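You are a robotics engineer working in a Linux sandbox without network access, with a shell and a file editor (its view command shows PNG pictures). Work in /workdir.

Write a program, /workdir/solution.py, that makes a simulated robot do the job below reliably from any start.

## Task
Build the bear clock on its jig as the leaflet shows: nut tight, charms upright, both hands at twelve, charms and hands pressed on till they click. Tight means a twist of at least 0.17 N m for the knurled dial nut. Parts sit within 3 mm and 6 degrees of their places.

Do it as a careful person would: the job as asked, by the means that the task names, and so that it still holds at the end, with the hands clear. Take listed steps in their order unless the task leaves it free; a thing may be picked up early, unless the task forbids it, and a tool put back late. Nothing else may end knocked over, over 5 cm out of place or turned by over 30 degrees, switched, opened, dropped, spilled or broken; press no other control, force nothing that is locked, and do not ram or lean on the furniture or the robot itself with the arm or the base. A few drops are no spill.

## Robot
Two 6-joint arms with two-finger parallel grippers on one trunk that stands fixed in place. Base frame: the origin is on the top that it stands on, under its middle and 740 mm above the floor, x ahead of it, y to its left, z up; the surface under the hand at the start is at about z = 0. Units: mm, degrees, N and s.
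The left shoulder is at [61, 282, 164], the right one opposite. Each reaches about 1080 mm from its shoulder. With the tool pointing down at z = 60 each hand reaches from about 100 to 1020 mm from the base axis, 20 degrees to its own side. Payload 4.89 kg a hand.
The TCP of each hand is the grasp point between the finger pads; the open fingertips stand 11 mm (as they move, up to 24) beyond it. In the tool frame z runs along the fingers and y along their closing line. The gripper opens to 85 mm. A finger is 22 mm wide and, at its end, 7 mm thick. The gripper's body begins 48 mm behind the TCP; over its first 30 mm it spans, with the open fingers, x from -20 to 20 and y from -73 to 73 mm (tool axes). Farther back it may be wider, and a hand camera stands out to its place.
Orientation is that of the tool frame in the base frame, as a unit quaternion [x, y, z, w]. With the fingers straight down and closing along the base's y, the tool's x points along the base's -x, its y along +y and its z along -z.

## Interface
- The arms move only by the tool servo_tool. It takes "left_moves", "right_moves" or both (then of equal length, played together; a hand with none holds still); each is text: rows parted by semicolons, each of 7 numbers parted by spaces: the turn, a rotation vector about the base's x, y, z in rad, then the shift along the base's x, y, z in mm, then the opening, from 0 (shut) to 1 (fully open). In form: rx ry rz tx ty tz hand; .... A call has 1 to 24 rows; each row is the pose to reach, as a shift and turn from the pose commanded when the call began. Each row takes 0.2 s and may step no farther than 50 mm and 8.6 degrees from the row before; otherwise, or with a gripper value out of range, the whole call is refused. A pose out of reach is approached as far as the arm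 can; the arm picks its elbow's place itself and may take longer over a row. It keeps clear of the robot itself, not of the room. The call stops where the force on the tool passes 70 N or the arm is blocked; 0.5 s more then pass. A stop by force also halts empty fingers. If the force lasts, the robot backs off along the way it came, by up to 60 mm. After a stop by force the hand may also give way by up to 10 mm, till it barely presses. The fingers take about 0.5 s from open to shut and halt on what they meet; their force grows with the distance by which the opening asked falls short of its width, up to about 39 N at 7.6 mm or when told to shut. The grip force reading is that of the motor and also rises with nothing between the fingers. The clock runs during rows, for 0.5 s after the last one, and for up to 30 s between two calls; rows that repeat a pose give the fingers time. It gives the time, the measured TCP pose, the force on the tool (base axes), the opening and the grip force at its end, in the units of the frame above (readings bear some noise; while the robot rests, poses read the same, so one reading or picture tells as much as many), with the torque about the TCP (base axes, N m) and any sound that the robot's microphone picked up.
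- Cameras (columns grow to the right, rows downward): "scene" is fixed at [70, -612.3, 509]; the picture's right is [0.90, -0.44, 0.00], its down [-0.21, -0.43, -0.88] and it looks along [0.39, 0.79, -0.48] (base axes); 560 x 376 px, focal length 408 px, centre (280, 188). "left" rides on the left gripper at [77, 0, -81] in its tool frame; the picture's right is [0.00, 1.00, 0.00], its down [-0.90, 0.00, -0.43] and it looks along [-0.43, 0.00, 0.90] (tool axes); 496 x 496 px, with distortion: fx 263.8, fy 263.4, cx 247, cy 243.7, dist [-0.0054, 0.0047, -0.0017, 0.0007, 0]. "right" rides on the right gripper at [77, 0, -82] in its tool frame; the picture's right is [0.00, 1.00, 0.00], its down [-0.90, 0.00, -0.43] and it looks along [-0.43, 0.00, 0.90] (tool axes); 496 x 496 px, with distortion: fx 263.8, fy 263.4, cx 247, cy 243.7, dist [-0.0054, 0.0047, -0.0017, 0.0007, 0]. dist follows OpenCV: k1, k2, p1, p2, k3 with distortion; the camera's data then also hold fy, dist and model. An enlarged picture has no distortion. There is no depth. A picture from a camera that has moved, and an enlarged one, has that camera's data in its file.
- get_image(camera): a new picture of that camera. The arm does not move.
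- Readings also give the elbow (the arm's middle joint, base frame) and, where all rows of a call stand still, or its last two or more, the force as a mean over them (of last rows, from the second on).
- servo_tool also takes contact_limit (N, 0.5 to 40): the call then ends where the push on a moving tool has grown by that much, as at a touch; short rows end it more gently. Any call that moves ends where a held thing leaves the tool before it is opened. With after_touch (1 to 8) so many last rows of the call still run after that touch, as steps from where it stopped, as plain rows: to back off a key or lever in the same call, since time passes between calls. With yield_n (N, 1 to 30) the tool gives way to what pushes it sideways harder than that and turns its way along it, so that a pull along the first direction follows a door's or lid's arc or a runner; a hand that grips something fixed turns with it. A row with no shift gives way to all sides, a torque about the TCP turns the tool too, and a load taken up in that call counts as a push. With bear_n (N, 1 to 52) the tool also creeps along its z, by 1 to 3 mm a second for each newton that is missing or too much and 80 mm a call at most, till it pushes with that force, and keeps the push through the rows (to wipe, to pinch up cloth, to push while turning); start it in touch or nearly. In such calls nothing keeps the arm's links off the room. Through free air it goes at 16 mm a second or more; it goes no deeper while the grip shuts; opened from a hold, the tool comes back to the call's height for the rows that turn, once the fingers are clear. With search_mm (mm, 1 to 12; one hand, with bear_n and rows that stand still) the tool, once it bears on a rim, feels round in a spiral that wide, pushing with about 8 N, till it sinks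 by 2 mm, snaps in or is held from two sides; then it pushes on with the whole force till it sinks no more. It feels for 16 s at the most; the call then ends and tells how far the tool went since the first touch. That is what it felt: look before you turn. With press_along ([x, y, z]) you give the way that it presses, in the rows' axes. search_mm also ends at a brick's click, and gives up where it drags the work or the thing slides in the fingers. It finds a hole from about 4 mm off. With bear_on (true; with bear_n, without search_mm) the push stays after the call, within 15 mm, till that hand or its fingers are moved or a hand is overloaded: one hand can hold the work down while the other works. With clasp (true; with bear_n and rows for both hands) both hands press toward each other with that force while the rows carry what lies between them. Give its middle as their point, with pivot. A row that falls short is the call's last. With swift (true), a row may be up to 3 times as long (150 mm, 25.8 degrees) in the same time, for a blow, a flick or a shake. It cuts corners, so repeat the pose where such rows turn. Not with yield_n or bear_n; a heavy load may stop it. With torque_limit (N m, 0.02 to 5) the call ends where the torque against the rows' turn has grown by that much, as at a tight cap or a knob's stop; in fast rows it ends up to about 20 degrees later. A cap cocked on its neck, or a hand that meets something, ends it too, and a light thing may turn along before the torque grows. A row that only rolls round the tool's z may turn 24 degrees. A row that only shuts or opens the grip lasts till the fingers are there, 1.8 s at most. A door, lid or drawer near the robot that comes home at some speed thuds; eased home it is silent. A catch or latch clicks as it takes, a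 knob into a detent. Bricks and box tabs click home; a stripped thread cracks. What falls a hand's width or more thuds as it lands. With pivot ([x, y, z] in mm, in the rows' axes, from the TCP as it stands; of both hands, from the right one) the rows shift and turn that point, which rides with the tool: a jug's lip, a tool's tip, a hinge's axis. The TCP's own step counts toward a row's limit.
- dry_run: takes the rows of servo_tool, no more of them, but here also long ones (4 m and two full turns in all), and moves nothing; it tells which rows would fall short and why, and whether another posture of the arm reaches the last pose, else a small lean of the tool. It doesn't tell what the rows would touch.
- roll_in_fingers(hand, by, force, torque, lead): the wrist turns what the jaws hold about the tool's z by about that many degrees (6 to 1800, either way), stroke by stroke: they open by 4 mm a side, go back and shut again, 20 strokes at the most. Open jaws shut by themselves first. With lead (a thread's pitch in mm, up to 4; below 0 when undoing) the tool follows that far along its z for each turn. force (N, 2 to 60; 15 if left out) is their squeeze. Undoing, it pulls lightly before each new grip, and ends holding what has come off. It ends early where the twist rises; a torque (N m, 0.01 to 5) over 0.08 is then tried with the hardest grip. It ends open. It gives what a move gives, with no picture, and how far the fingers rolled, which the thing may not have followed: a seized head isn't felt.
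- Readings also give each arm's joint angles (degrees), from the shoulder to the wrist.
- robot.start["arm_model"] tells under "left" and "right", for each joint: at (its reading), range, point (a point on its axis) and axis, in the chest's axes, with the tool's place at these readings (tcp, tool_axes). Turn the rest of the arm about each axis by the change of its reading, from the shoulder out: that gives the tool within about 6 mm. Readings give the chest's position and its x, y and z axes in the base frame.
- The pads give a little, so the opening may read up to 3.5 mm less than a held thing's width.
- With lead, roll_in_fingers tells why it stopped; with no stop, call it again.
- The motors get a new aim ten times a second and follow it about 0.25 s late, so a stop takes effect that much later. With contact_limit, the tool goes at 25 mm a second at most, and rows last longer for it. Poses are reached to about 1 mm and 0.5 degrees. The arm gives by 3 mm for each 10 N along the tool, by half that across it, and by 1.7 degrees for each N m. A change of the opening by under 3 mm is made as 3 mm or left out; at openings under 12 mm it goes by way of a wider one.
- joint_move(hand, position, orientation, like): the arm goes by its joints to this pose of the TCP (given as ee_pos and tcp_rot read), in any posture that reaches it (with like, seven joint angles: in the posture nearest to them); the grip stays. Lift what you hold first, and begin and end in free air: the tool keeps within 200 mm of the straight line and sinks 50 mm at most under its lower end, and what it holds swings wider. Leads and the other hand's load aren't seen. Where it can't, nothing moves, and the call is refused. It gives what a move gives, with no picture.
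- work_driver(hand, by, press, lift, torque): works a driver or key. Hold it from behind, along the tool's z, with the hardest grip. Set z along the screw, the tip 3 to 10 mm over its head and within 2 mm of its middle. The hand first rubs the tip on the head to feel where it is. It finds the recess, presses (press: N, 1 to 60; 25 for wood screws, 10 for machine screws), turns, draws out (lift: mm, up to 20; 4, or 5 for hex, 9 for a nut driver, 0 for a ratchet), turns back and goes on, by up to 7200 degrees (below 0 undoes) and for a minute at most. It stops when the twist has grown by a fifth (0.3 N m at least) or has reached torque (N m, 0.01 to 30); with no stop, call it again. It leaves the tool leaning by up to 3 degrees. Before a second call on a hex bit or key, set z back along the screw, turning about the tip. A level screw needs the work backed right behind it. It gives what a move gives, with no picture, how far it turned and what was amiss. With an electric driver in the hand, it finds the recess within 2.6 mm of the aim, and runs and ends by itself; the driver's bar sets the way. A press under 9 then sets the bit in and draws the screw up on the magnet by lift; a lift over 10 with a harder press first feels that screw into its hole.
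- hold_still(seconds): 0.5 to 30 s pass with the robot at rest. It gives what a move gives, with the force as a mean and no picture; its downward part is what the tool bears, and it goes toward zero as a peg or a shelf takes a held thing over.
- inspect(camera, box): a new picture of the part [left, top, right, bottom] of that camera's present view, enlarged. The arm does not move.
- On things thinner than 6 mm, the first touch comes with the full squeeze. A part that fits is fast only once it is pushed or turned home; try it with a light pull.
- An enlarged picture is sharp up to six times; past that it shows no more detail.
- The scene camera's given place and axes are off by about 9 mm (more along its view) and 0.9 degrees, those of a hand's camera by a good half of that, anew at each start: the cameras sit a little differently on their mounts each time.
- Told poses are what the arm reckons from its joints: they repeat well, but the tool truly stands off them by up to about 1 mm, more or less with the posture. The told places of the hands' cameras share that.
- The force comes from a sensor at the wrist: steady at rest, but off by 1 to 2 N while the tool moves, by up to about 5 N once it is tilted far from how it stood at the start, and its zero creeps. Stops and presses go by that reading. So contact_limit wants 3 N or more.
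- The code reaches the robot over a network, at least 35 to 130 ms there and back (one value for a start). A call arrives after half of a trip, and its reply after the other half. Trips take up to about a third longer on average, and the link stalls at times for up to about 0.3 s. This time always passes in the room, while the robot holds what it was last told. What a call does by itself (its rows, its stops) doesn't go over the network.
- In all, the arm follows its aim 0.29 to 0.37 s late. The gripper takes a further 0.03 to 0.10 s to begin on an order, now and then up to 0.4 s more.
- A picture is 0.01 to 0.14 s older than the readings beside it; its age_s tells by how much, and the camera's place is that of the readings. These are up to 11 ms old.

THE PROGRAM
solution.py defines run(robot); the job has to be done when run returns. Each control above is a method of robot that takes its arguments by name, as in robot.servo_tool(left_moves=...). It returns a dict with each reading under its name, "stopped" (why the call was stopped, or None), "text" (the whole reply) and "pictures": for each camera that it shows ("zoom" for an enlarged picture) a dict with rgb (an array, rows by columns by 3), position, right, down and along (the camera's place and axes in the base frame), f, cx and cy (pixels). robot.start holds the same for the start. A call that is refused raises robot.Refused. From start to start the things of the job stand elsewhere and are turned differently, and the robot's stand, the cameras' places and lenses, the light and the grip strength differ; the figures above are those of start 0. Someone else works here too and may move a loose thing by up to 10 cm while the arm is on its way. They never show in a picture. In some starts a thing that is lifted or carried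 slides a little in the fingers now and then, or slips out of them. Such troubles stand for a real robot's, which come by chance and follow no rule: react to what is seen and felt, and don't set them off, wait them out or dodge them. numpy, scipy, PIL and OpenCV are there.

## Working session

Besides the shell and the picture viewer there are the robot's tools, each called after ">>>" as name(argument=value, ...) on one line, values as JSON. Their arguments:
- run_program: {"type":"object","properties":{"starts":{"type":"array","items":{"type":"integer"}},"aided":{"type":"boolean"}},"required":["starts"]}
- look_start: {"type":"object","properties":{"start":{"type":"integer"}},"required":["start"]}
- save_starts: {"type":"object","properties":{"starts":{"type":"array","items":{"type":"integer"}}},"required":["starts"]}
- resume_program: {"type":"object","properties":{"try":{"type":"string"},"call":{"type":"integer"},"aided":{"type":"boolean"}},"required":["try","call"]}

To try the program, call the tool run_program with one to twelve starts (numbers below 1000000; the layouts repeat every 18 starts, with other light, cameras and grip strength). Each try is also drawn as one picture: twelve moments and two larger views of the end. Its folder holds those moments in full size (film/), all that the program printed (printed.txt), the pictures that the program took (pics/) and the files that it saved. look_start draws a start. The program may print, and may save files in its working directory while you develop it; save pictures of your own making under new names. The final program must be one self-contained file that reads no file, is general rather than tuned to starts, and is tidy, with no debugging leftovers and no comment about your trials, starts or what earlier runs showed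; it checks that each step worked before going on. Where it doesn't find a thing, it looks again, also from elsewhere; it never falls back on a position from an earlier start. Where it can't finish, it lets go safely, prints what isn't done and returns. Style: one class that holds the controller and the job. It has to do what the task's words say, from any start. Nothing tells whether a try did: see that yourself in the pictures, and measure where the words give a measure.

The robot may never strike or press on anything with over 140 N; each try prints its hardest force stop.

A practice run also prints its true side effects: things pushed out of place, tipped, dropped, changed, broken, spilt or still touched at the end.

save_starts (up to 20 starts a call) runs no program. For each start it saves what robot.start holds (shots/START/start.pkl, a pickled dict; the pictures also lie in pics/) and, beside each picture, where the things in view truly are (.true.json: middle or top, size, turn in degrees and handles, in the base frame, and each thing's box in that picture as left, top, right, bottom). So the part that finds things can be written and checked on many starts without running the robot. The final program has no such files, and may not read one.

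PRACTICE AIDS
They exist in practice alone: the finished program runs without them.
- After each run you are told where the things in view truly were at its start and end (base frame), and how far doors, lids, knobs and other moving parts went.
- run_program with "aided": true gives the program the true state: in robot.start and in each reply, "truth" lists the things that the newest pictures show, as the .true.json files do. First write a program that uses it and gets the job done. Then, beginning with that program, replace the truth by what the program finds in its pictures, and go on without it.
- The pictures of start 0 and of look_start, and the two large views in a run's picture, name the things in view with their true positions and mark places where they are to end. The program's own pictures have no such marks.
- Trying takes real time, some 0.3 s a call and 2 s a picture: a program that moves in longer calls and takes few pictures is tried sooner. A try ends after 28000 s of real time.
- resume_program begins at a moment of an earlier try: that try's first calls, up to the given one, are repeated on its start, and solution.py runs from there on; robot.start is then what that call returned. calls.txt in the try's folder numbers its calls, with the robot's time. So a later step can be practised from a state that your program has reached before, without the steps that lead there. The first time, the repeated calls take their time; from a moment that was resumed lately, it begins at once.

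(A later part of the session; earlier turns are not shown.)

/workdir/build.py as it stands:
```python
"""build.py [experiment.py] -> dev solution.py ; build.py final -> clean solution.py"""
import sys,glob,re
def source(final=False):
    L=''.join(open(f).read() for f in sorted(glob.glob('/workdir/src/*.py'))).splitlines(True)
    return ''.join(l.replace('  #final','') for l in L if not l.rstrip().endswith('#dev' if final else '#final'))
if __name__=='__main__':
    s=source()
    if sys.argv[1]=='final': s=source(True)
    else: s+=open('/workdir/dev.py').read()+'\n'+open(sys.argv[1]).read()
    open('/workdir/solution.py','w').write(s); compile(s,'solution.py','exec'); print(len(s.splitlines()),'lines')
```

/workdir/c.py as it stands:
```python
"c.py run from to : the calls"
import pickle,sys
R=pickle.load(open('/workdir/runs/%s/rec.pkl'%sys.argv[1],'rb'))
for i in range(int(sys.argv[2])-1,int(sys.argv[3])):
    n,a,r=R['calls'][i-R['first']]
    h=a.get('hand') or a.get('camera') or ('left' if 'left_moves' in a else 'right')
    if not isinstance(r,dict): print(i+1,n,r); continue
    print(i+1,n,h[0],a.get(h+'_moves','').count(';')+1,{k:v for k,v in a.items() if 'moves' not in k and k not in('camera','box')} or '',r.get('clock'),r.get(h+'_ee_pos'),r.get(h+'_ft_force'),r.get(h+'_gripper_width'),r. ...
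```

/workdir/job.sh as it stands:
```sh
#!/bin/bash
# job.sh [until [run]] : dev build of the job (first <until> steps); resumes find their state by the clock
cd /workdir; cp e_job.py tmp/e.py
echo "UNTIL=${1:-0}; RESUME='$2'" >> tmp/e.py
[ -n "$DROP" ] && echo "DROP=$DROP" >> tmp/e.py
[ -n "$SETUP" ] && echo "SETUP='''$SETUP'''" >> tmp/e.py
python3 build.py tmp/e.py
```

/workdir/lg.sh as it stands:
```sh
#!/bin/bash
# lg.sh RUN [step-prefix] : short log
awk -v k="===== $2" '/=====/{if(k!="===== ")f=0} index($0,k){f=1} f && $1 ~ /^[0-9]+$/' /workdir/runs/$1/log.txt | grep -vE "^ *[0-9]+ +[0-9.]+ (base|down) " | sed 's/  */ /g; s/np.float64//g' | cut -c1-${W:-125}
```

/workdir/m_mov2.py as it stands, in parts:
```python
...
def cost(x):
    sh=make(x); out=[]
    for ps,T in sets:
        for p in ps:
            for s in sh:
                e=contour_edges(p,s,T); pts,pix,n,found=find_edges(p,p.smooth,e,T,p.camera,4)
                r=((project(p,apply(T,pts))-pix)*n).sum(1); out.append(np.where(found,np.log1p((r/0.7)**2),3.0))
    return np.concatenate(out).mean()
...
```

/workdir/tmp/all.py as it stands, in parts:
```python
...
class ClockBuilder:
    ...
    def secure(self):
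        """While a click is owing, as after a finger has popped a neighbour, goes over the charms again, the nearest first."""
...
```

>>> resume_program(try="runs/043_start124", call=442)

```text
start 124: the program ran to its end; ended at 915 s after 90 calls; force stops 0; side effects: none; picture: runs/047_start124/film.png
truly, at the start (base frame, mm): clock movement middle [434.0, 63.0, 27.0], turned 160.0 degrees; bear dial middle [405.0, 558.0, 65.0], turned -84.0 degrees; knurled dial nut middle [568.0, 72.0, 5.0], turned -51.0 degrees; pegged bear middle [230.0, 69.0, 16.0], turned -90.0 degrees; pegged bear middle [230.0, 13.0, 16.0], turned -85.0 degrees; pegged bear middle [230.0, -43.0, 16.0], turned -97.0 degrees; pegged bear middle [347.0, -206.0, 9.0], turned 75.0 degrees; pegged heart middle [242.0, -192.0, 9.0], turned 158.0 degrees; pegged heart middle [336.0, 129.0, 9.0], turned -171.0 degrees; pegged heart middle [496.0, 180.0, 9.0], turned -116.0 degrees; pegged heart middle [266.0, 135.0, 9.0], turned -150.0 degrees; pegged star middle [470.0, -186.0, 9.0], turned 36.0 degrees; pegged star middle [524.0, 301.0, 9.0], turned -86.0 degrees; pegged star middle [511.0, 31.0, 9.0], turned -112.0 degrees; pegged star middle [185.0, 132.0, 9.0], turned -102.0 degrees; hour hand middle [580.0, 9.0, 5.0], turned -64.0 degrees
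truly, at the end (base frame, mm): bear dial middle [308.0, 260.0, 67.0], turned -88.0 degrees; knurled dial nut middle [305.0, 260.0, 76.0], turned -166.0 degrees; pegged bear middle [309.0, 174.0, 73.0], turned -89.0 degrees; pegged bear middle [220.0, 257.0, 73.0], turned -88.0 degrees; pegged bear middle [303.0, 346.0, 73.0], turned -88.0 degrees; pegged bear middle [392.0, 263.0, 73.0], turned -87.0 degrees; pegged heart middle [242.0, -192.0, 9.0], turned 158.0 degrees; pegged heart middle [263.0, 184.0, 73.0], turned -88.0 degrees; pegged heart middle [496.0, 180.0, 9.0], turned -116.0 degrees; pegged heart middle [380.0, 220.0, 73.0], turned -88.0 degrees; pegged star middle [470.0, -186.0, 9.0], turned 36.0 degrees; pegged star middle [524.0, 301.0, 9.0], turned -86.0 degrees; pegged star middle [511.0, 31.0, 9.0], turned -112.0 degrees; pegged star middle [185.0, 132.0, 9.0], turned -102.0 degrees; hour hand middle [580.0, 9.0, 5.0], turned -64.0 degrees; minute hand middle [473.0, -113.0, 6.0], turned -45.0 degrees
mid-step from /workdir/runs/043_start124 ['354', '670.3', '=====', 'heart', 'at', '1']
The clock is built.
done 9 clock 914.5
cpu 5 s
```

```bash
cd /workdir && W=100 ./lg.sh 047_start124 | sed 's/ tilt 0.0//' | head -22;  python3 c.py 047_start124 443 456 | cut -c1-150
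```

```text
 442 798.1 ===== heart at 1
 445 800.5 held 0.85 0.85 [ 0.15 -0.29 1.67] [0. 0. 2.35]
 447 802.4 SEAT BLOCKED [ 1.33 -0.17 18.14]
 451 805.7 held 0.84 0.84 [-0.81 0.06 0.57] [0. 0. 1.68]
 453 805.7 held 0.85 0.85 [-0.06 -0.01 0.09] [ 0. 0. -0.05]
 454 809.2 set down [ 580. -119.81 0. ] short 0 lean 0.1 drop 0.0
 458 815.6 RECOVER heart [380.3 219.5 63.8] None
 470 831.5 examined heart [304.59 260.19 85. ] 0 0.0 False
 477 838.8 examined heart [386.02 218.02 83.34] 2 0.75 ('(379.7 219.2 65.2 yaw -87.6)', (0.
 477 838.8 grip left True cost 1.08 dir 126 pitch 0.0 own 0.9
 482 845.8 standoff 0.75 (380.5 219.8 64.5 yaw -88.8) [0.87 0.65 0. ]
 485 850.0 shut 25.5 26.79
 489 853.7 held 0.86 0.86 [-1.09 1.8 0.85] [-0. 0. 9.55]
 496 865.0 pushed 22 [ 0.41 0.74 -1.28] ['snap'] True
 501 868.9 seated heart 0.68 (0.0 0.0 0.2 yaw 0.6)
 501 868.9 ===== heart at 4
 507 878.5 examined heart [ 582.96 -119.97 10.34] 2 0.83 ('(578.9 -121.3 0.7 yaw -98.9)', (
 507 878.5 grip left True cost -18.12 dir 42 pitch 0.0 own 1.75
 512 885.4 standoff 0.73 (579.4 -121.5 0.0 yaw -98.8) [ 0.52 -0.18 0. ]
 515 889.7 shut 25.5 25.96
 519 895.4 held 0.93 0.93 [0.46 0.97 0.29] [ 0. -0. 0.26]
 526 906.2 pushed 22 [ 0.17 -0.13 0.65] ['snap'] True
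443 servo_tool l 2  799.5 [383.4, 216.2, 127.4] [0.4, -0.3, 0.0] 26.0  
444 hold_still r 1 {'seconds': 0.5} 800.5 [-73.6, -253.9, 637.4] [-0.4, 0.9, -0.1] 61.9  
445 inspect l 1  None None None None  
446 inspect l 1  None None None None  
447 servo_tool l 4 {'contact_limit': 6} 802.4 [384.2, 215.9, 115.7] [0.6, -0.4, 0.7] 26.0  stopped in row 4 (left hand): the force on the tool changed
448 servo_tool l 2  803.5 [381.7, 216.5, 128.9] [0.9, -0.2, -0.9] 25.5  
449 servo_tool l 2  804.6 [383.0, 215.9, 128.9] [0.1, -0.4, -0.4] 25.5  
450 hold_still r 1 {'seconds': 0.5} 805.7 [-73.6, -253.9, 637.4] [-0.4, 1.0, -0.1] 61.9  
451 inspect l 1  None None None None  
452 inspect l 1  None None None None  
453 inspect l 1  None None None None  
454 servo_tool l 12  809.2 [581.2, -124.0, 79.2] [-0.1, 0.3, 0.1] 25.5  
455 servo_tool l 2  810.3 [581.4, -124.2, 41.0] [-0.4, -0.4, -0.1] 25.5  
456 servo_tool l 8 {'contact_limit': 3.5} 812.7 [580.7, -124.4, 33.2] [0.0, 0.0, 0.4] 25.5  stopped in row 8 (left hand): the force on the tool change
```

```bash
cd /workdir
./job.sh
```

```text
2156 lines
```

>>> run_program(starts=[108,109,113,114,119,123,128,133,134,139,142,143])

```text
start 108: the program ran to its end; ended at 1480 s after 830 calls; force stops 0; side effects: none; picture: runs/048_start108/film.png
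truly, at the start (base frame, mm): clock movement middle [503.0, 72.0, 27.0], turned -174.0 degrees; bear dial middle [260.0, 584.0, 65.0], turned -55.0 degrees; knurled dial nut middle [498.0, -44.0, 5.0], turned 157.0 degrees; pegged bear middle [317.0, 94.0, 10.0], turned 116.0 degrees; pegged bear middle [265.0, 8.0, 16.0], turned -95.0 degrees; pegged bear middle [255.0, -47.0, 16.0], turned -107.0 degrees; pegged bear middle [245.0, -102.0, 16.0], turned -94.0 degrees; pegged heart middle [173.0, -59.0, 9.0], turned -31.0 degrees; pegged heart middle [546.0, 238.0, 9.0], turned 2.0 degrees; pegged heart middle [508.0, 159.0, 9.0], turned 92.0 degrees; pegged heart middle [140.0, 166.0, 9.0], turned -167.0 degrees; pegged star middle [274.0, -219.0, 9.0], turned -91.0 degrees; pegged star middle [436.0, 261.0, 9.0], turned 62.0 degrees; pegged star middle [178.0, 59.0, 9.0], turned 38.0 degrees; pegged star middle [324.0, -203.0, 9.0], turned -162.0 degrees; hour hand middle [641.0, -64.0, 5.0], turned -159.0 degrees
truly, at the end (base frame, mm): clock movement middle [316.0, 260.0, 73.0], turned -91.0 degrees; bear dial middle [308.0, 260.0, 67.0], turned -89.0 degrees; knurled dial nut middle [305.0, 260.0, 76.0], turned 45.0 degrees; pegged bear middle [392.0, 262.0, 73.0], turned -88.0 degrees; pegged bear middle [308.0, 174.0, 73.0], turned -89.0 degrees; pegged bear middle [220.0, 258.0, 73.0], turned -89.0 degrees; pegged bear middle [305.0, 346.0, 73.0], turned -89.0 degrees; pegged heart middle [346.0, 335.0, 73.0], turned -86.0 degrees; pegged heart middle [263.0, 185.0, 73.0], turned -87.0 degrees; pegged heart middle [229.0, 302.0, 73.0], turned -90.0 degrees; pegged heart middle [380.0, 219.0, 73.0], turned -88.0 degrees; pegged star middle [378.0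, 304.0, 73.0], turned 127.0 degrees; pegged star middle [351.0, 187.0, 73.0], turned -89.0 degrees; pegged star middle [233.0, 216.0, 73.0], turned -89.0 degrees; pegged star middle [261.0, 332.0, 73.0], turned -161.0 degrees; hour hand middle [326.0, 260.0, 87.0], turned -90.0 degrees
The clock is built.
done 17 clock 1479.9
cpu 65 s

start 109: the program ran to its end; ended at 1442 s after 843 calls; force stops 0; side effects: none; picture: runs/048_start109/film.png
truly, at the start (base frame, mm): clock movement middle [576.0, -38.0, 27.0], turned -69.0 degrees; bear dial middle [269.0, 533.0, 65.0], turned -85.0 degrees; knurled dial nut middle [460.0, 188.0, 5.0], turned 64.0 degrees; pegged bear middle [298.0, 128.0, 9.0], turned -156.0 degrees; pegged bear middle [230.0, 13.0, 16.0], turned -85.0 degrees; pegged bear middle [230.0, -43.0, 16.0], turned -97.0 degrees; pegged bear middle [230.0, -99.0, 16.0], turned -84.0 degrees; pegged heart middle [552.0, 273.0, 9.0], turned -31.0 degrees; pegged heart middle [75.0, 112.0, 9.0], turned 131.0 degrees; pegged heart middle [159.0, -27.0, 9.0], turned -61.0 degrees; pegged heart middle [118.0, 27.0, 9.0], turned 173.0 degrees; pegged star middle [292.0, -186.0, 9.0], turned 87.0 degrees; pegged star middle [340.0, -213.0, 9.0], turned 97.0 degrees; pegged star middle [488.0, 270.0, 9.0], turned -9.0 degrees; pegged star middle [427.0, 135.0, 9.0], turned -115.0 degrees; hour hand middle [476.0, 27.0, 5.0], turned 43.0 degrees
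truly, at the end (base frame, mm): clock movement middle [316.0, 260.0, 73.0], turned -89.0 degrees; bear dial middle [308.0, 260.0, 67.0], turned -88.0 degrees; knurled dial nut middle [305.0, 260.0, 76.0], turned -44.0 degrees; pegged bear middle [392.0, 263.0, 73.0], turned -87.0 degrees; pegged bear middle [304.0, 346.0, 73.0], turned -88.0 degrees; pegged bear middle [221.0, 257.0, 73.0], turned -88.0 degrees; pegged bear middle [309.0, 174.0, 73.0], turned -88.0 degrees; pegged heart middle [380.0, 219.0, 73.0], turned -87.0 degrees; pegged heart middle [345.0, 336.0, 73.0], turned -90.0 degrees; pegged heart middle [264.0, 184.0, 73.0], turned -87.0 degrees; pegged heart middle [229.0, 300.0, 73.0], turned -88.0 degrees; pegged star middle [260.0, 335.0, 73.0], turned -16.0 degrees; pegged star middle [379.0, 307.0, 73.0], turned -15.0 degrees; pegged star middle [349.0, 188.0, 73.0], turned 56.0 degrees; pegged star middle [231.0, 214.0, 73.0], turned 127.0 degrees; hour hand middle [326.0, 260.0, 87.0], turned -89.0 degrees
The clock is built.
done 17 clock 1441.8
cpu 76 s

start 113: the program ran to its end; ended at 142 s after 90 calls; force stops 0; side effects: none; picture: runs/048_start113/film.png
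truly, at the start (base frame, mm): clock movement middle [476.0, 118.0, 27.0], turned 98.0 degrees; bear dial middle [382.0, 505.0, 65.0], turned -89.0 degrees; knurled dial nut middle [399.0, 107.0, 5.0], turned 174.0 degrees; pegged bear middle [141.0, 95.0, 9.0], turned 94.0 degrees; pegged bear middle [89.0, 50.0, 9.0], turned 56.0 degrees; pegged bear middle [180.0, 7.0, 16.0], turned -97.0 degrees; pegged bear middle [101.0, -66.0, 9.0], turned 74.0 degrees; pegged heart middle [274.0, -150.0, 9.0], turned 94.0 degrees; pegged heart middle [381.0, 250.0, 8.0], turned 22.0 degrees; pegged heart middle [406.0, 190.0, 9.0], turned -177.0 degrees; pegged heart middle [374.0, 60.0, 9.0], turned -3.0 degrees; pegged star middle [227.0, 490.0, 9.0], turned 73.0 degrees; pegged star middle [396.0, 369.0, 9.0], turned 11.0 degrees; pegged star middle [74.0, -121.0, 9.0], turned -153.0 degrees; pegged star middle [59.0, 232.0, 9.0], turned -22.0 degrees; hour hand middle [378.0, -22.0, 5.0], turned -81.0 degrees
truly, at the end (base frame, mm): clock movement middle [266.0, 310.0, 73.0], turned -89.0 degrees; bear dial middle [382.0, 505.0, 65.0], turned -89.0 degrees; knurled dial nut middle [399.0, 107.0, 5.0], turned 174.0 degrees; pegged bear middle [141.0, 95.0, 9.0], turned 94.0 degrees; pegged bear middle [89.0, 50.0, 9.0], turned 56.0 degrees; pegged bear middle [180.0, 7.0, 16.0], turned -97.0 degrees; pegged bear middle [101.0, -66.0, 9.0], turned 74.0 degrees; pegged heart middle [381.0, 250.0, 8.0], turned 22.0 degrees; pegged heart middle [406.0, 190.0, 9.0], turned -177.0 degrees; pegged heart middle [374.0, 60.0, 9.0], turned -3.0 degrees; pegged star middle [227.0, 490.0, 9.0], turned 73.0 degrees; pegged star middle [396.0, 369.0, 9.0], turned 11.0 degrees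; pegged star middle [74.0, -121.0, 9.0], turned -153.0 degrees; pegged star middle [59.0, 232.0, 9.0], turned -22.0 degrees; hour hand middle [378.0, -22.0, 5.0], turned -81.0 degrees; minute hand middle [547.0, -61.0, 6.0], turned -142.0 degrees
in gripper_gaps
    return np.min([(distance_to(body, centres) - local[:, 3] - 4 * (local[:, 3] > 10)).min(1) for body in near], 0)
           ~~~~~~^^^^^^^^^^^^^^^^^^^^^^^^^^^^^^^^^^^^^^^^^^^^^^^^^^^^^^^^^^^^^^^^^^^^^^^^^^^^^^^^^^^^^^^^^^^^^^^^^^
    return _wrapreduction(a, np.minimum, 'min', axis, None, out,
                          keepdims=keepdims, initial=initial, where=where)
    return ufunc.reduce(obj, axis, dtype, out, **passkwargs)
           ~~~~~~~~~~~~^^^^^^^^^^^^^^^^^^^^^^^^^^^^^^^^^^^^^
ValueError: zero-size array to reduction operation minimum which has no identity

cpu 14 s

start 114: the program ran to its end; ended at 1340 s after 786 calls; force stops 0; side effects: none; picture: runs/048_start114/film.png
truly, at the start (base frame, mm): clock movement middle [449.0, 711.0, 27.0], turned -132.0 degrees; bear dial middle [320.0, 1053.0, 65.0], turned -80.0 degrees; knurled dial nut middle [425.0, 622.0, 5.0], turned -57.0 degrees; pegged bear middle [156.0, 676.0, 9.0], turned 30.0 degrees; pegged bear middle [193.0, 404.0, 9.0], turned -73.0 degrees; pegged heart middle [534.0, 485.0, 9.0], turned -2.0 degrees; pegged heart middle [414.0, 525.0, 9.0], turned 158.0 degrees; pegged heart middle [481.0, 439.0, 9.0], turned 150.0 degrees; pegged heart middle [281.0, 337.0, 9.0], turned -79.0 degrees; pegged star middle [432.0, 834.0, 9.0], turned -108.0 degrees; pegged star middle [429.0, 341.0, 9.0], turned -53.0 degrees; pegged star middle [354.0, 561.0, 9.0], turned -65.0 degrees; pegged star middle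 [368.0, 656.0, 9.0], turned 94.0 degrees; hour hand middle [507.0, 527.0, 5.0], turned -77.0 degrees; minute hand middle [412.0, 454.0, 6.0], turned 177.0 degrees; leaflet middle [649.0, -60.0, 133.0], turned -90.0 degrees
truly, at the end (base frame, mm): clock movement middle [267.0, 810.0, 73.0], turned -90.0 degrees; bear dial middle [259.0, 809.0, 67.0], turned -89.0 degrees; knurled dial nut middle [256.0, 810.0, 76.0], turned -170.0 degrees; pegged bear middle [343.0, 811.0, 73.0], turned -89.0 degrees; pegged bear middle [259.0, 723.0, 73.0], turned -89.0 degrees; pegged bear middle [256.0, 895.0, 73.0], turned -88.0 degrees; pegged heart middle [213.0, 734.0, 73.0], turned -90.0 degrees; pegged heart middle [330.0, 768.0, 73.0], turned -90.0 degrees; pegged heart middle [180.0, 851.0, 73.0], turned -88.0 degrees; pegged heart middle [297.0, 885.0, 73.0], turned -89.0 degrees; pegged star middle [299.0, 735.0, 73.0], turned 126.0 degrees; pegged star middle [329.0, 853.0, 73.0], turned 127.0 degrees; pegged star middle [212.0, 882.0, 73.0], turned -162.0 degrees; pegged star middle [183.0, 767.0, 73.0], turned -15.0 degrees; hour hand middle [277.0, 810.0, 87.0], turned -88.0 degrees; minute hand middle [286.0, 810.0, 99.0], turned -89.0 degrees
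The clock is built.
done 17 clock 1339.5
cpu 62 s

start 119: the program ran to its end; ended at 1321 s after 718 calls; force stops 0; side effects: none; picture: runs/048_start119/film.png
truly, at the start (base frame, mm): clock movement middle [517.0, 313.0, 27.0], turned -115.0 degrees; bear dial middle [391.0, 641.0, 65.0], turned -101.0 degrees; knurled dial nut middle [477.0, 93.0, 5.0], turned 119.0 degrees; pegged bear middle [310.0, 233.0, 10.0], turned -32.0 degrees; pegged bear middle [228.0, 171.0, 16.0], turned 35.0 degrees; pegged bear middle [118.0, 89.0, 9.0], turned -87.0 degrees; pegged bear middle [44.0, 109.0, 9.0], turned 124.0 degrees; pegged heart middle [474.0, 143.0, 9.0], turned -100.0 degrees; pegged heart middle [83.0, 212.0, 9.0], turned -51.0 degrees; pegged heart middle [527.0, 45.0, 9.0], turned -1.0 degrees; pegged heart middle [285.0, 114.0, 16.0], turned 163.0 degrees; pegged star middle [433.0, 342.0, 9.0], turned 38.0 degrees; pegged star middle [418.0, 172.0, 9.0], turned 128.0 degrees; pegged star middle [174.0, -95.0, 9.0], turned 93.0 degrees; pegged star middle [405.0, 97.0, 9.0], turned 107.0 degrees; hour hand middle [462.0, 17.0, 5.0], turned -78.0 degrees
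truly, at the end (base frame, mm): clock movement middle [317.0, 360.0, 73.0], turned -90.0 degrees; bear dial middle [309.0, 361.0, 67.0], turned -88.0 degrees; knurled dial nut middle [306.0, 360.0, 76.0], turned -7.0 degrees; pegged bear middle [393.0, 363.0, 73.0], turned -89.0 degrees; pegged bear middle [221.0, 358.0, 73.0], turned -89.0 degrees; pegged bear middle [309.0, 275.0, 73.0], turned -88.0 degrees; pegged bear middle [305.0, 447.0, 73.0], turned -88.0 degrees; pegged heart middle [229.0, 402.0, 73.0], turned -89.0 degrees; pegged heart middle [381.0, 320.0, 73.0], turned -88.0 degrees; pegged heart middle [346.0, 436.0, 73.0], turned -89.0 degrees; pegged heart middle [264.0, 285.0, 73.0], turned -87.0 degrees; pegged star middle [352.0, 287.0, 73.0], turned -89.0 degrees; pegged star middle [233.0, 317.0, 73.0], turned -16.0 degrees; pegged star middle [379.0, 407.0, 73.0], turned -16.0 degrees; pegged star middle [261.0, 435.0, 73.0], turned -17.0 degrees; hour hand middle [327.0, 361.0, 87.0], turned -89.0 degrees
The clock is built.
done 17 clock 1321.1
cpu 58 s

start 123: the program ran to its end; ended at 1405 s after 818 calls; force stops 0; side effects: none; picture: runs/048_start123/film.png
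truly, at the start (base frame, mm): clock movement middle [453.0, 411.0, 27.0], turned -16.0 degrees; bear dial middle [212.0, 562.0, 65.0], turned -107.0 degrees; knurled dial nut middle [416.0, 151.0, 5.0], turned -62.0 degrees; pegged bear middle [78.0, 211.0, 9.0], turned -81.0 degrees; pegged bear middle [180.0, 63.0, 16.0], turned -85.0 degrees; pegged bear middle [180.0, 7.0, 16.0], turned -97.0 degrees; pegged bear middle [163.0, -124.0, 9.0], turned 24.0 degrees; pegged heart middle [237.0, 177.0, 9.0], turned 58.0 degrees; pegged heart middle [423.0, 286.0, 9.0], turned -23.0 degrees; pegged heart middle [25.0, 208.0, 9.0], turned 91.0 degrees; pegged star middle [309.0, -139.0, 9.0], turned -12.0 degrees; pegged star middle [380.0, 85.0, 9.0], turned -83.0 degrees; pegged star middle [536.0, 103.0, 9.0], turned 105.0 degrees; pegged star middle [434.0, 97.0, 9.0], turned -85.0 degrees; hour hand middle [483.0, 6.0, 5.0], turned -82.0 degrees; minute hand middle [396.0, -157.0, 6.0], turned 18.0 degrees
truly, at the end (base frame, mm): clock movement middle [266.0, 310.0, 73.0], turned -89.0 degrees; bear dial middle [258.0, 310.0, 67.0], turned -88.0 degrees; knurled dial nut middle [255.0, 310.0, 76.0], turned 179.0 degrees; pegged bear middle [342.0, 313.0, 73.0], turned -89.0 degrees; pegged bear middle [253.0, 396.0, 73.0], turned -89.0 degrees; pegged bear middle [259.0, 224.0, 73.0], turned -88.0 degrees; pegged bear middle [170.0, 307.0, 73.0], turned -88.0 degrees; pegged heart middle [294.0, 386.0, 73.0], turned -87.0 degrees; pegged heart middle [214.0, 234.0, 73.0], turned -86.0 degrees; pegged heart middle [330.0, 270.0, 73.0], turned -88.0 degrees; pegged heart middle [178.0, 350.0, 73.0], turned -88.0 degrees; pegged star middle [328.0, 355.0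, 73.0], turned -160.0 degrees; pegged star middle [299.0, 236.0, 73.0], turned 129.0 degrees; pegged star middle [210.0, 385.0, 73.0], turned -15.0 degrees; pegged star middle [181.0, 264.0, 73.0], turned 129.0 degrees; hour hand middle [276.0, 311.0, 87.0], turned -89.0 degrees
The clock is built.
done 17 clock 1405.0
cpu 71 s

start 128: the program ran to its end; ended at 150 s after 98 calls; force stops 0; side effects: none; picture: runs/048_start128/film.png
truly, at the start (base frame, mm): clock movement middle [440.0, 178.0, 27.0], turned 161.0 degrees; bear dial middle [340.0, 637.0, 65.0], turned -106.0 degrees; knurled dial nut middle [529.0, 44.0, 5.0], turned -115.0 degrees; pegged bear middle [284.0, 206.0, 10.0], turned -86.0 degrees; pegged bear middle [230.0, 113.0, 16.0], turned -85.0 degrees; pegged bear middle [230.0, 57.0, 16.0], turned -97.0 degrees; pegged bear middle [251.0, -76.0, 9.0], turned 1.0 degrees; pegged heart middle [452.0, 284.0, 9.0], turned -77.0 degrees; pegged heart middle [541.0, -42.0, 9.0], turned 8.0 degrees; pegged heart middle [526.0, 98.0, 9.0], turned -2.0 degrees; pegged star middle [177.0, 255.0, 9.0], turned -95.0 degrees; pegged star middle [120.0, 118.0, 9.0], turned 90.0 degrees; pegged star middle [459.0, 91.0, 9.0], turned -9.0 degrees; pegged star middle [563.0, 158.0, 9.0], turned 2.0 degrees; hour hand middle [462.0, 29.0, 5.0], turned -69.0 degrees; minute hand middle [473.0, -38.0, 6.0], turned -128.0 degrees
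truly, at the end (base frame, mm): clock movement middle [316.0, 360.0, 73.0], turned -90.0 degrees; bear dial middle [340.0, 637.0, 65.0], turned -106.0 degrees; knurled dial nut middle [529.0, 44.0, 5.0], turned -115.0 degrees; pegged bear middle [284.0, 206.0, 10.0], turned -86.0 degrees; pegged bear middle [230.0, 113.0, 16.0], turned -85.0 degrees; pegged bear middle [230.0, 57.0, 16.0], turned -97.0 degrees; pegged bear middle [251.0, -76.0, 9.0], turned 1.0 degrees; pegged heart middle [262.0, 513.0, 9.0], turned 84.0 degrees; pegged heart middle [452.0, 284.0, 9.0], turned -77.0 degrees; pegged heart middle [541.0, -42.0, 9.0], turned 8.0 degrees; pegged heart middle [526.0, 98.0, 9.0], turned -2.0 degrees; pegged star middle [177.0, 255.0, 9.0], turned -95.0 degrees; pegged star middle [120.0, 118.0, 9.0], turned 90.0 degrees; pegged star middle [459.0, 91.0, 9.0], turned -9.0 degrees; pegged star middle [563.0, 158.0, 9.0], turned 2.0 degrees; hour hand middle [462.0, 29.0, 5.0], turned -69.0 degrees
in gripper_gaps
    return np.min([(distance_to(body, centres) - local[:, 3] - 4 * (local[:, 3] > 10)).min(1) for body in near], 0)
           ~~~~~~^^^^^^^^^^^^^^^^^^^^^^^^^^^^^^^^^^^^^^^^^^^^^^^^^^^^^^^^^^^^^^^^^^^^^^^^^^^^^^^^^^^^^^^^^^^^^^^^^^
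    return _wrapreduction(a, np.minimum, 'min', axis, None, out,
                          keepdims=keepdims, initial=initial, where=where)
    return ufunc.reduce(obj, axis, dtype, out, **passkwargs)
           ~~~~~~~~~~~~^^^^^^^^^^^^^^^^^^^^^^^^^^^^^^^^^^^^^
ValueError: zero-size array to reduction operation minimum which has no identity

cpu 12 s

start 133: the program ran to its end; ended at 1734 s after 1019 calls; force stops 0; side effects: none; picture: runs/048_start133/film.png
truly, at the start (base frame, mm): clock movement middle [270.0, 241.0, 27.0], turned -91.0 degrees; bear dial middle [149.0, 1027.0, 65.0], turned -65.0 degrees; knurled dial nut middle [411.0, 532.0, 5.0], turned 64.0 degrees; pegged bear middle [83.0, 670.0, 9.0], turned -35.0 degrees; pegged bear middle [180.0, 407.0, 16.0], turned -97.0 degrees; pegged bear middle [180.0, 351.0, 16.0], turned -84.0 degrees; pegged heart middle [169.0, 275.0, 9.0], turned 20.0 degrees; pegged heart middle [487.0, 475.0, 9.0], turned -86.0 degrees; pegged star middle [459.0, 426.0, 8.0], turned -27.0 degrees; pegged star middle [351.0, 545.0, 9.0], turned -159.0 degrees; pegged star middle [433.0, 622.0, 9.0], turned -102.0 degrees; hour hand middle [470.0, 417.0, 5.0], turned -48.0 degrees; minute hand middle [499.0, 330.0, 6.0], turned 132.0 degrees; leaflet middle [649.0, -160.0, 133.0], turned -90.0 degrees; wooden block middle [150.0, 1028.0, 30.0], turned -65.0 degrees; crank middle [363.0, -341.0, 10.0], turned 0.0 degrees
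truly, at the end (base frame, mm): bear dial middle [259.0, 710.0, 67.0], turned -88.0 degrees; knurled dial nut middle [255.0, 710.0, 76.0], turned -40.0 degrees; pegged bear middle [343.0, 713.0, 73.0], turned -88.0 degrees; pegged bear middle [260.0, 624.0, 73.0], turned -88.0 degrees; pegged bear middle [171.0, 707.0, 73.0], turned -87.0 degrees; pegged bear middle [254.0, 796.0, 73.0], turned -88.0 degrees; pegged heart middle [331.0, 669.0, 73.0], turned -88.0 degrees; pegged heart middle [295.0, 786.0, 73.0], turned -85.0 degrees; pegged heart middle [214.0, 634.0, 73.0], turned -86.0 degrees; pegged heart middle [179.0, 750.0, 73.0], turned -88.0 degrees; pegged star middle [329.0, 754.0, 73.0], turned -160.0 degrees; pegged star middle [300.0, 638.0, 73.0], turned 56.0 degrees; pegged star middle [183.0, 666.0, 73.0], turned -15.0 degrees; pegged star middle [209.0, 782.0, 73.0], turned 129.0 degrees; hour hand middle [276.0, 711.0, 87.0], turned -87.0 degrees; minute hand middle [286.0, 711.0, 99.0], turned -87.0 degrees
The clock is built.
done 17 clock 1733.5
cpu 93 s

start 134: the program ran to its end; ended at 1339 s after 792 calls; force stops 0; side effects: none; picture: runs/048_start134/film.png
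truly, at the start (base frame, mm): clock movement middle [450.0, 169.0, 27.0], turned -87.0 degrees; bear dial middle [277.0, 615.0, 46.0], turned -83.0 degrees; knurled dial nut middle [476.0, 82.0, 5.0], turned -106.0 degrees; pegged bear middle [170.0, 197.0, 9.0], turned -14.0 degrees; pegged bear middle [113.0, 176.0, 9.0], turned 142.0 degrees; pegged bear middle [153.0, -24.0, 9.0], turned -13.0 degrees; pegged heart middle [302.0, 237.0, 8.0], turned 37.0 degrees; pegged heart middle [435.0, 329.0, 9.0], turned 2.0 degrees; pegged heart middle [86.0, -42.0, 9.0], turned -85.0 degrees; pegged heart middle [421.0, 78.0, 9.0], turned -19.0 degrees; pegged star middle [540.0, 139.0, 9.0], turned 94.0 degrees; pegged star middle [537.0, 33.0, 9.0], turned 122.0 degrees; pegged star middle [500.0, 312.0, 9.0], turned -151.0 degrees; pegged star middle [359.0, 217.0, 9.0], turned 47.0 degrees; hour hand middle [451.0, 23.0, 5.0], turned -79.0 degrees; minute hand middle [392.0, -71.0, 6.0], turned -66.0 degrees
truly, at the end (base frame, mm): clock movement middle [316.0, 360.0, 73.0], turned -89.0 degrees; bear dial middle [308.0, 360.0, 67.0], turned -89.0 degrees; knurled dial nut middle [305.0, 360.0, 76.0], turned 147.0 degrees; pegged bear middle [305.0, 446.0, 73.0], turned -90.0 degrees; pegged bear middle [392.0, 361.0, 73.0], turned -90.0 degrees; pegged bear middle [220.0, 359.0, 73.0], turned -90.0 degrees; pegged heart middle [379.0, 318.0, 73.0], turned -93.0 degrees; pegged heart middle [346.0, 435.0, 73.0], turned -91.0 degrees; pegged heart middle [229.0, 403.0, 73.0], turned -89.0 degrees; pegged star middle [262.0, 436.0, 73.0], turned -18.0 degrees; pegged star middle [380.0, 406.0, 73.0], turned -18.0 degrees; pegged star middle [230.0, 317.0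, 73.0], turned 54.0 degrees; pegged star middle [348.0, 286.0, 73.0], turned 127.0 degrees; hour hand middle [326.0, 361.0, 87.0], turned -89.0 degrees; minute hand middle [335.0, 360.0, 99.0], turned -91.0 degrees
The clock is built.
done 17 clock 1338.6
cpu 83 s

start 139: the program ran to its end; ended at 1430 s after 774 calls; force stops 0; side effects: none; picture: runs/048_start139/film.png
truly, at the start (base frame, mm): clock movement middle [494.0, 425.0, 27.0], turned 66.0 degrees; bear dial middle [304.0, 652.0, 65.0], turned -109.0 degrees; knurled dial nut middle [405.0, 101.0, 5.0], turned -127.0 degrees; pegged bear middle [133.0, 276.0, 9.0], turned -157.0 degrees; pegged bear middle [76.0, 221.0, 9.0], turned 55.0 degrees; pegged bear middle [192.0, 37.0, 10.0], turned 114.0 degrees; pegged bear middle [276.0, -92.0, 9.0], turned -156.0 degrees; pegged heart middle [124.0, 4.0, 9.0], turned 149.0 degrees; pegged heart middle [179.0, 283.0, 9.0], turned 24.0 degrees; pegged heart middle [527.0, 176.0, 9.0], turned 48.0 degrees; pegged heart middle [363.0, 210.0, 8.0], turned 93.0 degrees; pegged star middle [151.0, 199.0, 9.0], turned -163.0 degrees; pegged star middle [499.0, 95.0, 9.0], turned 72.0 degrees; pegged star middle [419.0, 240.0, 9.0], turned -158.0 degrees; pegged star middle [438.0, 186.0, 9.0], turned -171.0 degrees; hour hand middle [427.0, -8.0, 5.0], turned -115.0 degrees
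truly, at the end (base frame, mm): clock movement middle [316.0, 360.0, 73.0], turned -89.0 degrees; bear dial middle [308.0, 360.0, 67.0], turned -89.0 degrees; knurled dial nut middle [305.0, 360.0, 76.0], turned 125.0 degrees; pegged bear middle [392.0, 362.0, 73.0], turned -87.0 degrees; pegged bear middle [309.0, 274.0, 73.0], turned -89.0 degrees; pegged bear middle [220.0, 358.0, 73.0], turned -88.0 degrees; pegged bear middle [304.0, 446.0, 73.0], turned -90.0 degrees; pegged heart middle [346.0, 436.0, 73.0], turned -89.0 degrees; pegged heart middle [380.0, 319.0, 73.0], turned -90.0 degrees; pegged heart middle [229.0, 401.0, 73.0], turned -88.0 degrees; pegged heart middle [263.0, 284.0, 73.0], turned -88.0 degrees; pegged star middle [259.0, 434.0, 73.0], turned 55.0 degrees; pegged star middle [379.0, 406.0, 73.0], turned -16.0 degrees; pegged star middle [349.0, 288.0, 73.0], turned 55.0 degrees; pegged star middle [231.0, 316.0, 73.0], turned 56.0 degrees; hour hand middle [326.0, 361.0, 87.0], turned -88.0 degrees
The clock is built.
done 17 clock 1430.2
cpu 63 s

start 142: the program ran to its end; ended at 1292 s after 734 calls; force stops 0; side effects: none; picture: runs/048_start142/film.png
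truly, at the start (base frame, mm): clock movement middle [434.0, 63.0, 27.0], turned 160.0 degrees; bear dial middle [405.0, 558.0, 65.0], turned -84.0 degrees; knurled dial nut middle [568.0, 72.0, 5.0], turned -51.0 degrees; pegged bear middle [230.0, 69.0, 16.0], turned -90.0 degrees; pegged bear middle [230.0, 13.0, 16.0], turned -85.0 degrees; pegged bear middle [230.0, -43.0, 16.0], turned -97.0 degrees; pegged bear middle [347.0, -206.0, 9.0], turned 75.0 degrees; pegged heart middle [242.0, -192.0, 9.0], turned 158.0 degrees; pegged heart middle [336.0, 129.0, 9.0], turned -171.0 degrees; pegged heart middle [496.0, 180.0, 9.0], turned -116.0 degrees; pegged heart middle [266.0, 135.0, 9.0], turned -150.0 degrees; pegged star middle [470.0, -186.0, 9.0], turned 36.0 degrees; pegged star middle [524.0, 301.0, 9.0], turned -86.0 degrees; pegged star middle [511.0, 31.0, 9.0], turned -112.0 degrees; pegged star middle [185.0, 132.0, 9.0], turned -102.0 degrees; hour hand middle [580.0, 9.0, 5.0], turned -64.0 degrees
truly, at the end (base frame, mm): bear dial middle [309.0, 260.0, 67.0], turned -91.0 degrees; knurled dial nut middle [305.0, 260.0, 76.0], turned -163.0 degrees; pegged bear middle [305.0, 174.0, 73.0], turned -92.0 degrees; pegged bear middle [221.0, 262.0, 73.0], turned -91.0 degrees; pegged bear middle [309.0, 346.0, 73.0], turned -91.0 degrees; pegged bear middle [393.0, 258.0, 73.0], turned -91.0 degrees; pegged heart middle [349.0, 334.0, 73.0], turned -91.0 degrees; pegged heart middle [260.0, 187.0, 73.0], turned -92.0 degrees; pegged heart middle [231.0, 305.0, 73.0], turned -90.0 degrees; pegged heart middle [378.0, 215.0, 73.0], turned -91.0 degrees; pegged star middle [382.0, 301.0, 73.0], turned -90.0 degrees; pegged star middle [345.0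, 184.0, 73.0], turned 126.0 degrees; pegged star middle [263.0, 335.0, 73.0], turned 126.0 degrees; pegged star middle [229.0, 218.0, 73.0], turned 125.0 degrees; hour hand middle [326.0, 259.0, 87.0], turned -92.0 degrees; minute hand middle [336.0, 259.0, 99.0], turned -92.0 degrees
The clock is built.
done 17 clock 1291.7
cpu 59 s

start 143: the program ran to its end; ended at 175 s after 103 calls; force stops 0; side effects: none; picture: runs/048_start143/film.png
truly, at the start (base frame, mm): clock movement middle [480.0, 359.0, 27.0], turned -103.0 degrees; bear dial middle [306.0, 594.0, 65.0], turned -124.0 degrees; knurled dial nut middle [521.0, 132.0, 5.0], turned -49.0 degrees; pegged bear middle [340.0, 228.0, 9.0], turned 57.0 degrees; pegged bear middle [230.0, 113.0, 16.0], turned -85.0 degrees; pegged bear middle [102.0, 213.0, 9.0], turned -107.0 degrees; pegged bear middle [230.0, 1.0, 16.0], turned -84.0 degrees; pegged heart middle [554.0, -19.0, 9.0], turned -100.0 degrees; pegged heart middle [284.0, 113.0, 16.0], turned -84.0 degrees; pegged heart middle [186.0, 334.0, 10.0], turned 36.0 degrees; pegged heart middle [261.0, 204.0, 10.0], turned 75.0 degrees; pegged star middle [273.0, -84.0, 9.0], turned -63.0 degrees; pegged star middle [431.0, 257.0, 12.0], turned -25.0 degrees; pegged star middle [514.0, 46.0, 9.0], turned -9.0 degrees; pegged star middle [115.0, 138.0, 9.0], turned -146.0 degrees; hour hand middle [436.0, 127.0, 5.0], turned -116.0 degrees
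truly, at the end (base frame, mm): clock movement middle [317.0, 360.0, 73.0], turned -90.0 degrees; bear dial middle [306.0, 594.0, 65.0], turned -124.0 degrees; knurled dial nut middle [521.0, 132.0, 5.0], turned -49.0 degrees; pegged bear middle [340.0, 228.0, 9.0], turned 57.0 degrees; pegged bear middle [230.0, 113.0, 16.0], turned -85.0 degrees; pegged bear middle [102.0, 213.0, 9.0], turned -107.0 degrees; pegged bear middle [230.0, 1.0, 16.0], turned -84.0 degrees; pegged heart middle [554.0, -19.0, 9.0], turned -100.0 degrees; pegged heart middle [284.0, 113.0, 16.0], turned -84.0 degrees; pegged heart middle [186.0, 334.0, 10.0], turned 36.0 degrees; pegged heart middle [261.0, 204.0, 10.0], turned 75.0 degrees; pegged star middle [273.0, -84.0, 9.0], turned -63.0 degrees; pegged star middle [431.0, 257.0, 12.0], turned -25.0 degrees; pegged star middle [514.0, 46.0, 9.0], turned -9.0 degrees; pegged star middle [115.0, 138.0, 9.0], turned -146.0 degrees; hour hand middle [436.0, 127.0, 5.0], turned -116.0 degrees
in gripper_gaps
    return np.min([(distance_to(body, centres) - local[:, 3] - 4 * (local[:, 3] > 10)).min(1) for body in near], 0)
           ~~~~~~^^^^^^^^^^^^^^^^^^^^^^^^^^^^^^^^^^^^^^^^^^^^^^^^^^^^^^^^^^^^^^^^^^^^^^^^^^^^^^^^^^^^^^^^^^^^^^^^^^
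    return _wrapreduction(a, np.minimum, 'min', axis, None, out,
                          keepdims=keepdims, initial=initial, where=where)
    return ufunc.reduce(obj, axis, dtype, out, **passkwargs)
           ~~~~~~~~~~~~^^^^^^^^^^^^^^^^^^^^^^^^^^^^^^^^^^^^^
ValueError: zero-size array to reduction operation minimum which has no identity

cpu 17 s
```

```bash
cd /workdir; ls; wc -l src/*.py; grep -n "def gripper_gaps" -A28 src/g_grasp.py
```

```text
L.sh
__pycache__
build.py
c.py
core0.py
dev.py
e_data.py
e_dry.py
e_job.py
e_survey.py
ed.py
exp.py
job.sh
last.py
lg.sh
lib.py
m_dial.py
m_dial2.py
m_jig.py
m_jig2.py
m_mov.py
m_mov2.py
m_nest.py
m_parts.py
m_peg.py
m_rack.py
m_rack2.py
m_shape.py
m_shape2.py
pics
runs
sheet.py
shots
solution.py
src
st.sh
start0
t_block.py
t_cem.py
t_close.py
t_col.py
t_dbg.py
t_dial.py
t_dry.py
t_dry2.py
t_fit.py
t_g75.py
t_gap.py
t_h.py
t_hang.py
t_hard.py
t_hard2.py
t_hard3.py
t_hard4.py
t_hard5.py
t_heard.py
t_held.py
t_hue.py
t_hue2.py
t_ins.py
t_j.py
t_j2.py
t_j3.py
t_j4.py
t_kin.py
t_lay.py
t_lay2.py
t_mos.py
t_mot.py
t_mov.py
t_re.py
t_s1.py
t_s2.py
t_s3.py
t_self.py
t_self2.py
t_sight.py
t_slip.py
t_stat.py
t_stat2.py
t_x.py
tmp
v.py
vis0.py
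   209 src/a_head.py
   241 src/b_models.py
   365 src/c_vision.py
   281 src/d_motion.py
    95 src/e_survey.py
   141 src/f_parts.py
   272 src/g_grasp.py
   184 src/h_fit.py
   165 src/i_dial.py
   118 src/j_job.py
  2071 total
4:    def gripper_gaps(self, tools, opening, bodies):
5-        """For each tool pose, how far the gripper stays from the bodies."""
6-        local = gripper_spheres(opening)
7-        centres = apply_each(tools, local[:, :3])
8-        near = [body for body in bodies if distance_to(body, tools[:, :3, 3]).min() < 190]
9-        return np.min([(distance_to(body, centres) - local[:, 3] - 4 * (local[:, 3] > 10)).min(1) for body in near], 0)
10-
11-    def reachable(self, hand, tools, opening, bodies, margin=0.7, load=NO_LOAD):
12-        return self.clearance(hand, joints_for(hand, tools), bodies, opening, load).min() > margin
13-
14-    def round_part(self, part):
15-        """The obstacles that count while a loose part is being taken."""
16-        others = [hint.place for group in self.hints.values() for hint in group]
17-        return (self.obstacles(["clutter"] + ["movement"] * (part.kind == "movement"))
18-                + [column(shift(*place), 17, -10, 9) for place in others if 60 < np.linalg.norm(place - part.pose[:3, 3]) < 200])
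19-
20-    def round_seat(self, kind):
21-        """The obstacles that count while a part is being seated."""
22-        return self.obstacles(["clutter", "spindle", "movement"] + ["jig"] * (kind == "movement"))
23-
24-    def can_seat(self, hand, kind, seated, width, margin):
25-        return (self.reachable(hand, [seated, shift(z=50) @ seated], width + 5, self.round_seat(kind), margin)
26-                and self.reachable(hand, shift(z=-15) @ seated, width, []))
27-
28-    def crowd(self, part):
29-        """Points round a part at which all its pictures show some other thing."""
30-        steps = np.arange(-54, 55, 3.0)
31-        points = apply(part.pose, KINDS[part.kind].middle) + np.array(list(product(steps, steps, (-8, -3, 2, 7))))
32-        points = points[points[:, 2] > 1]
```

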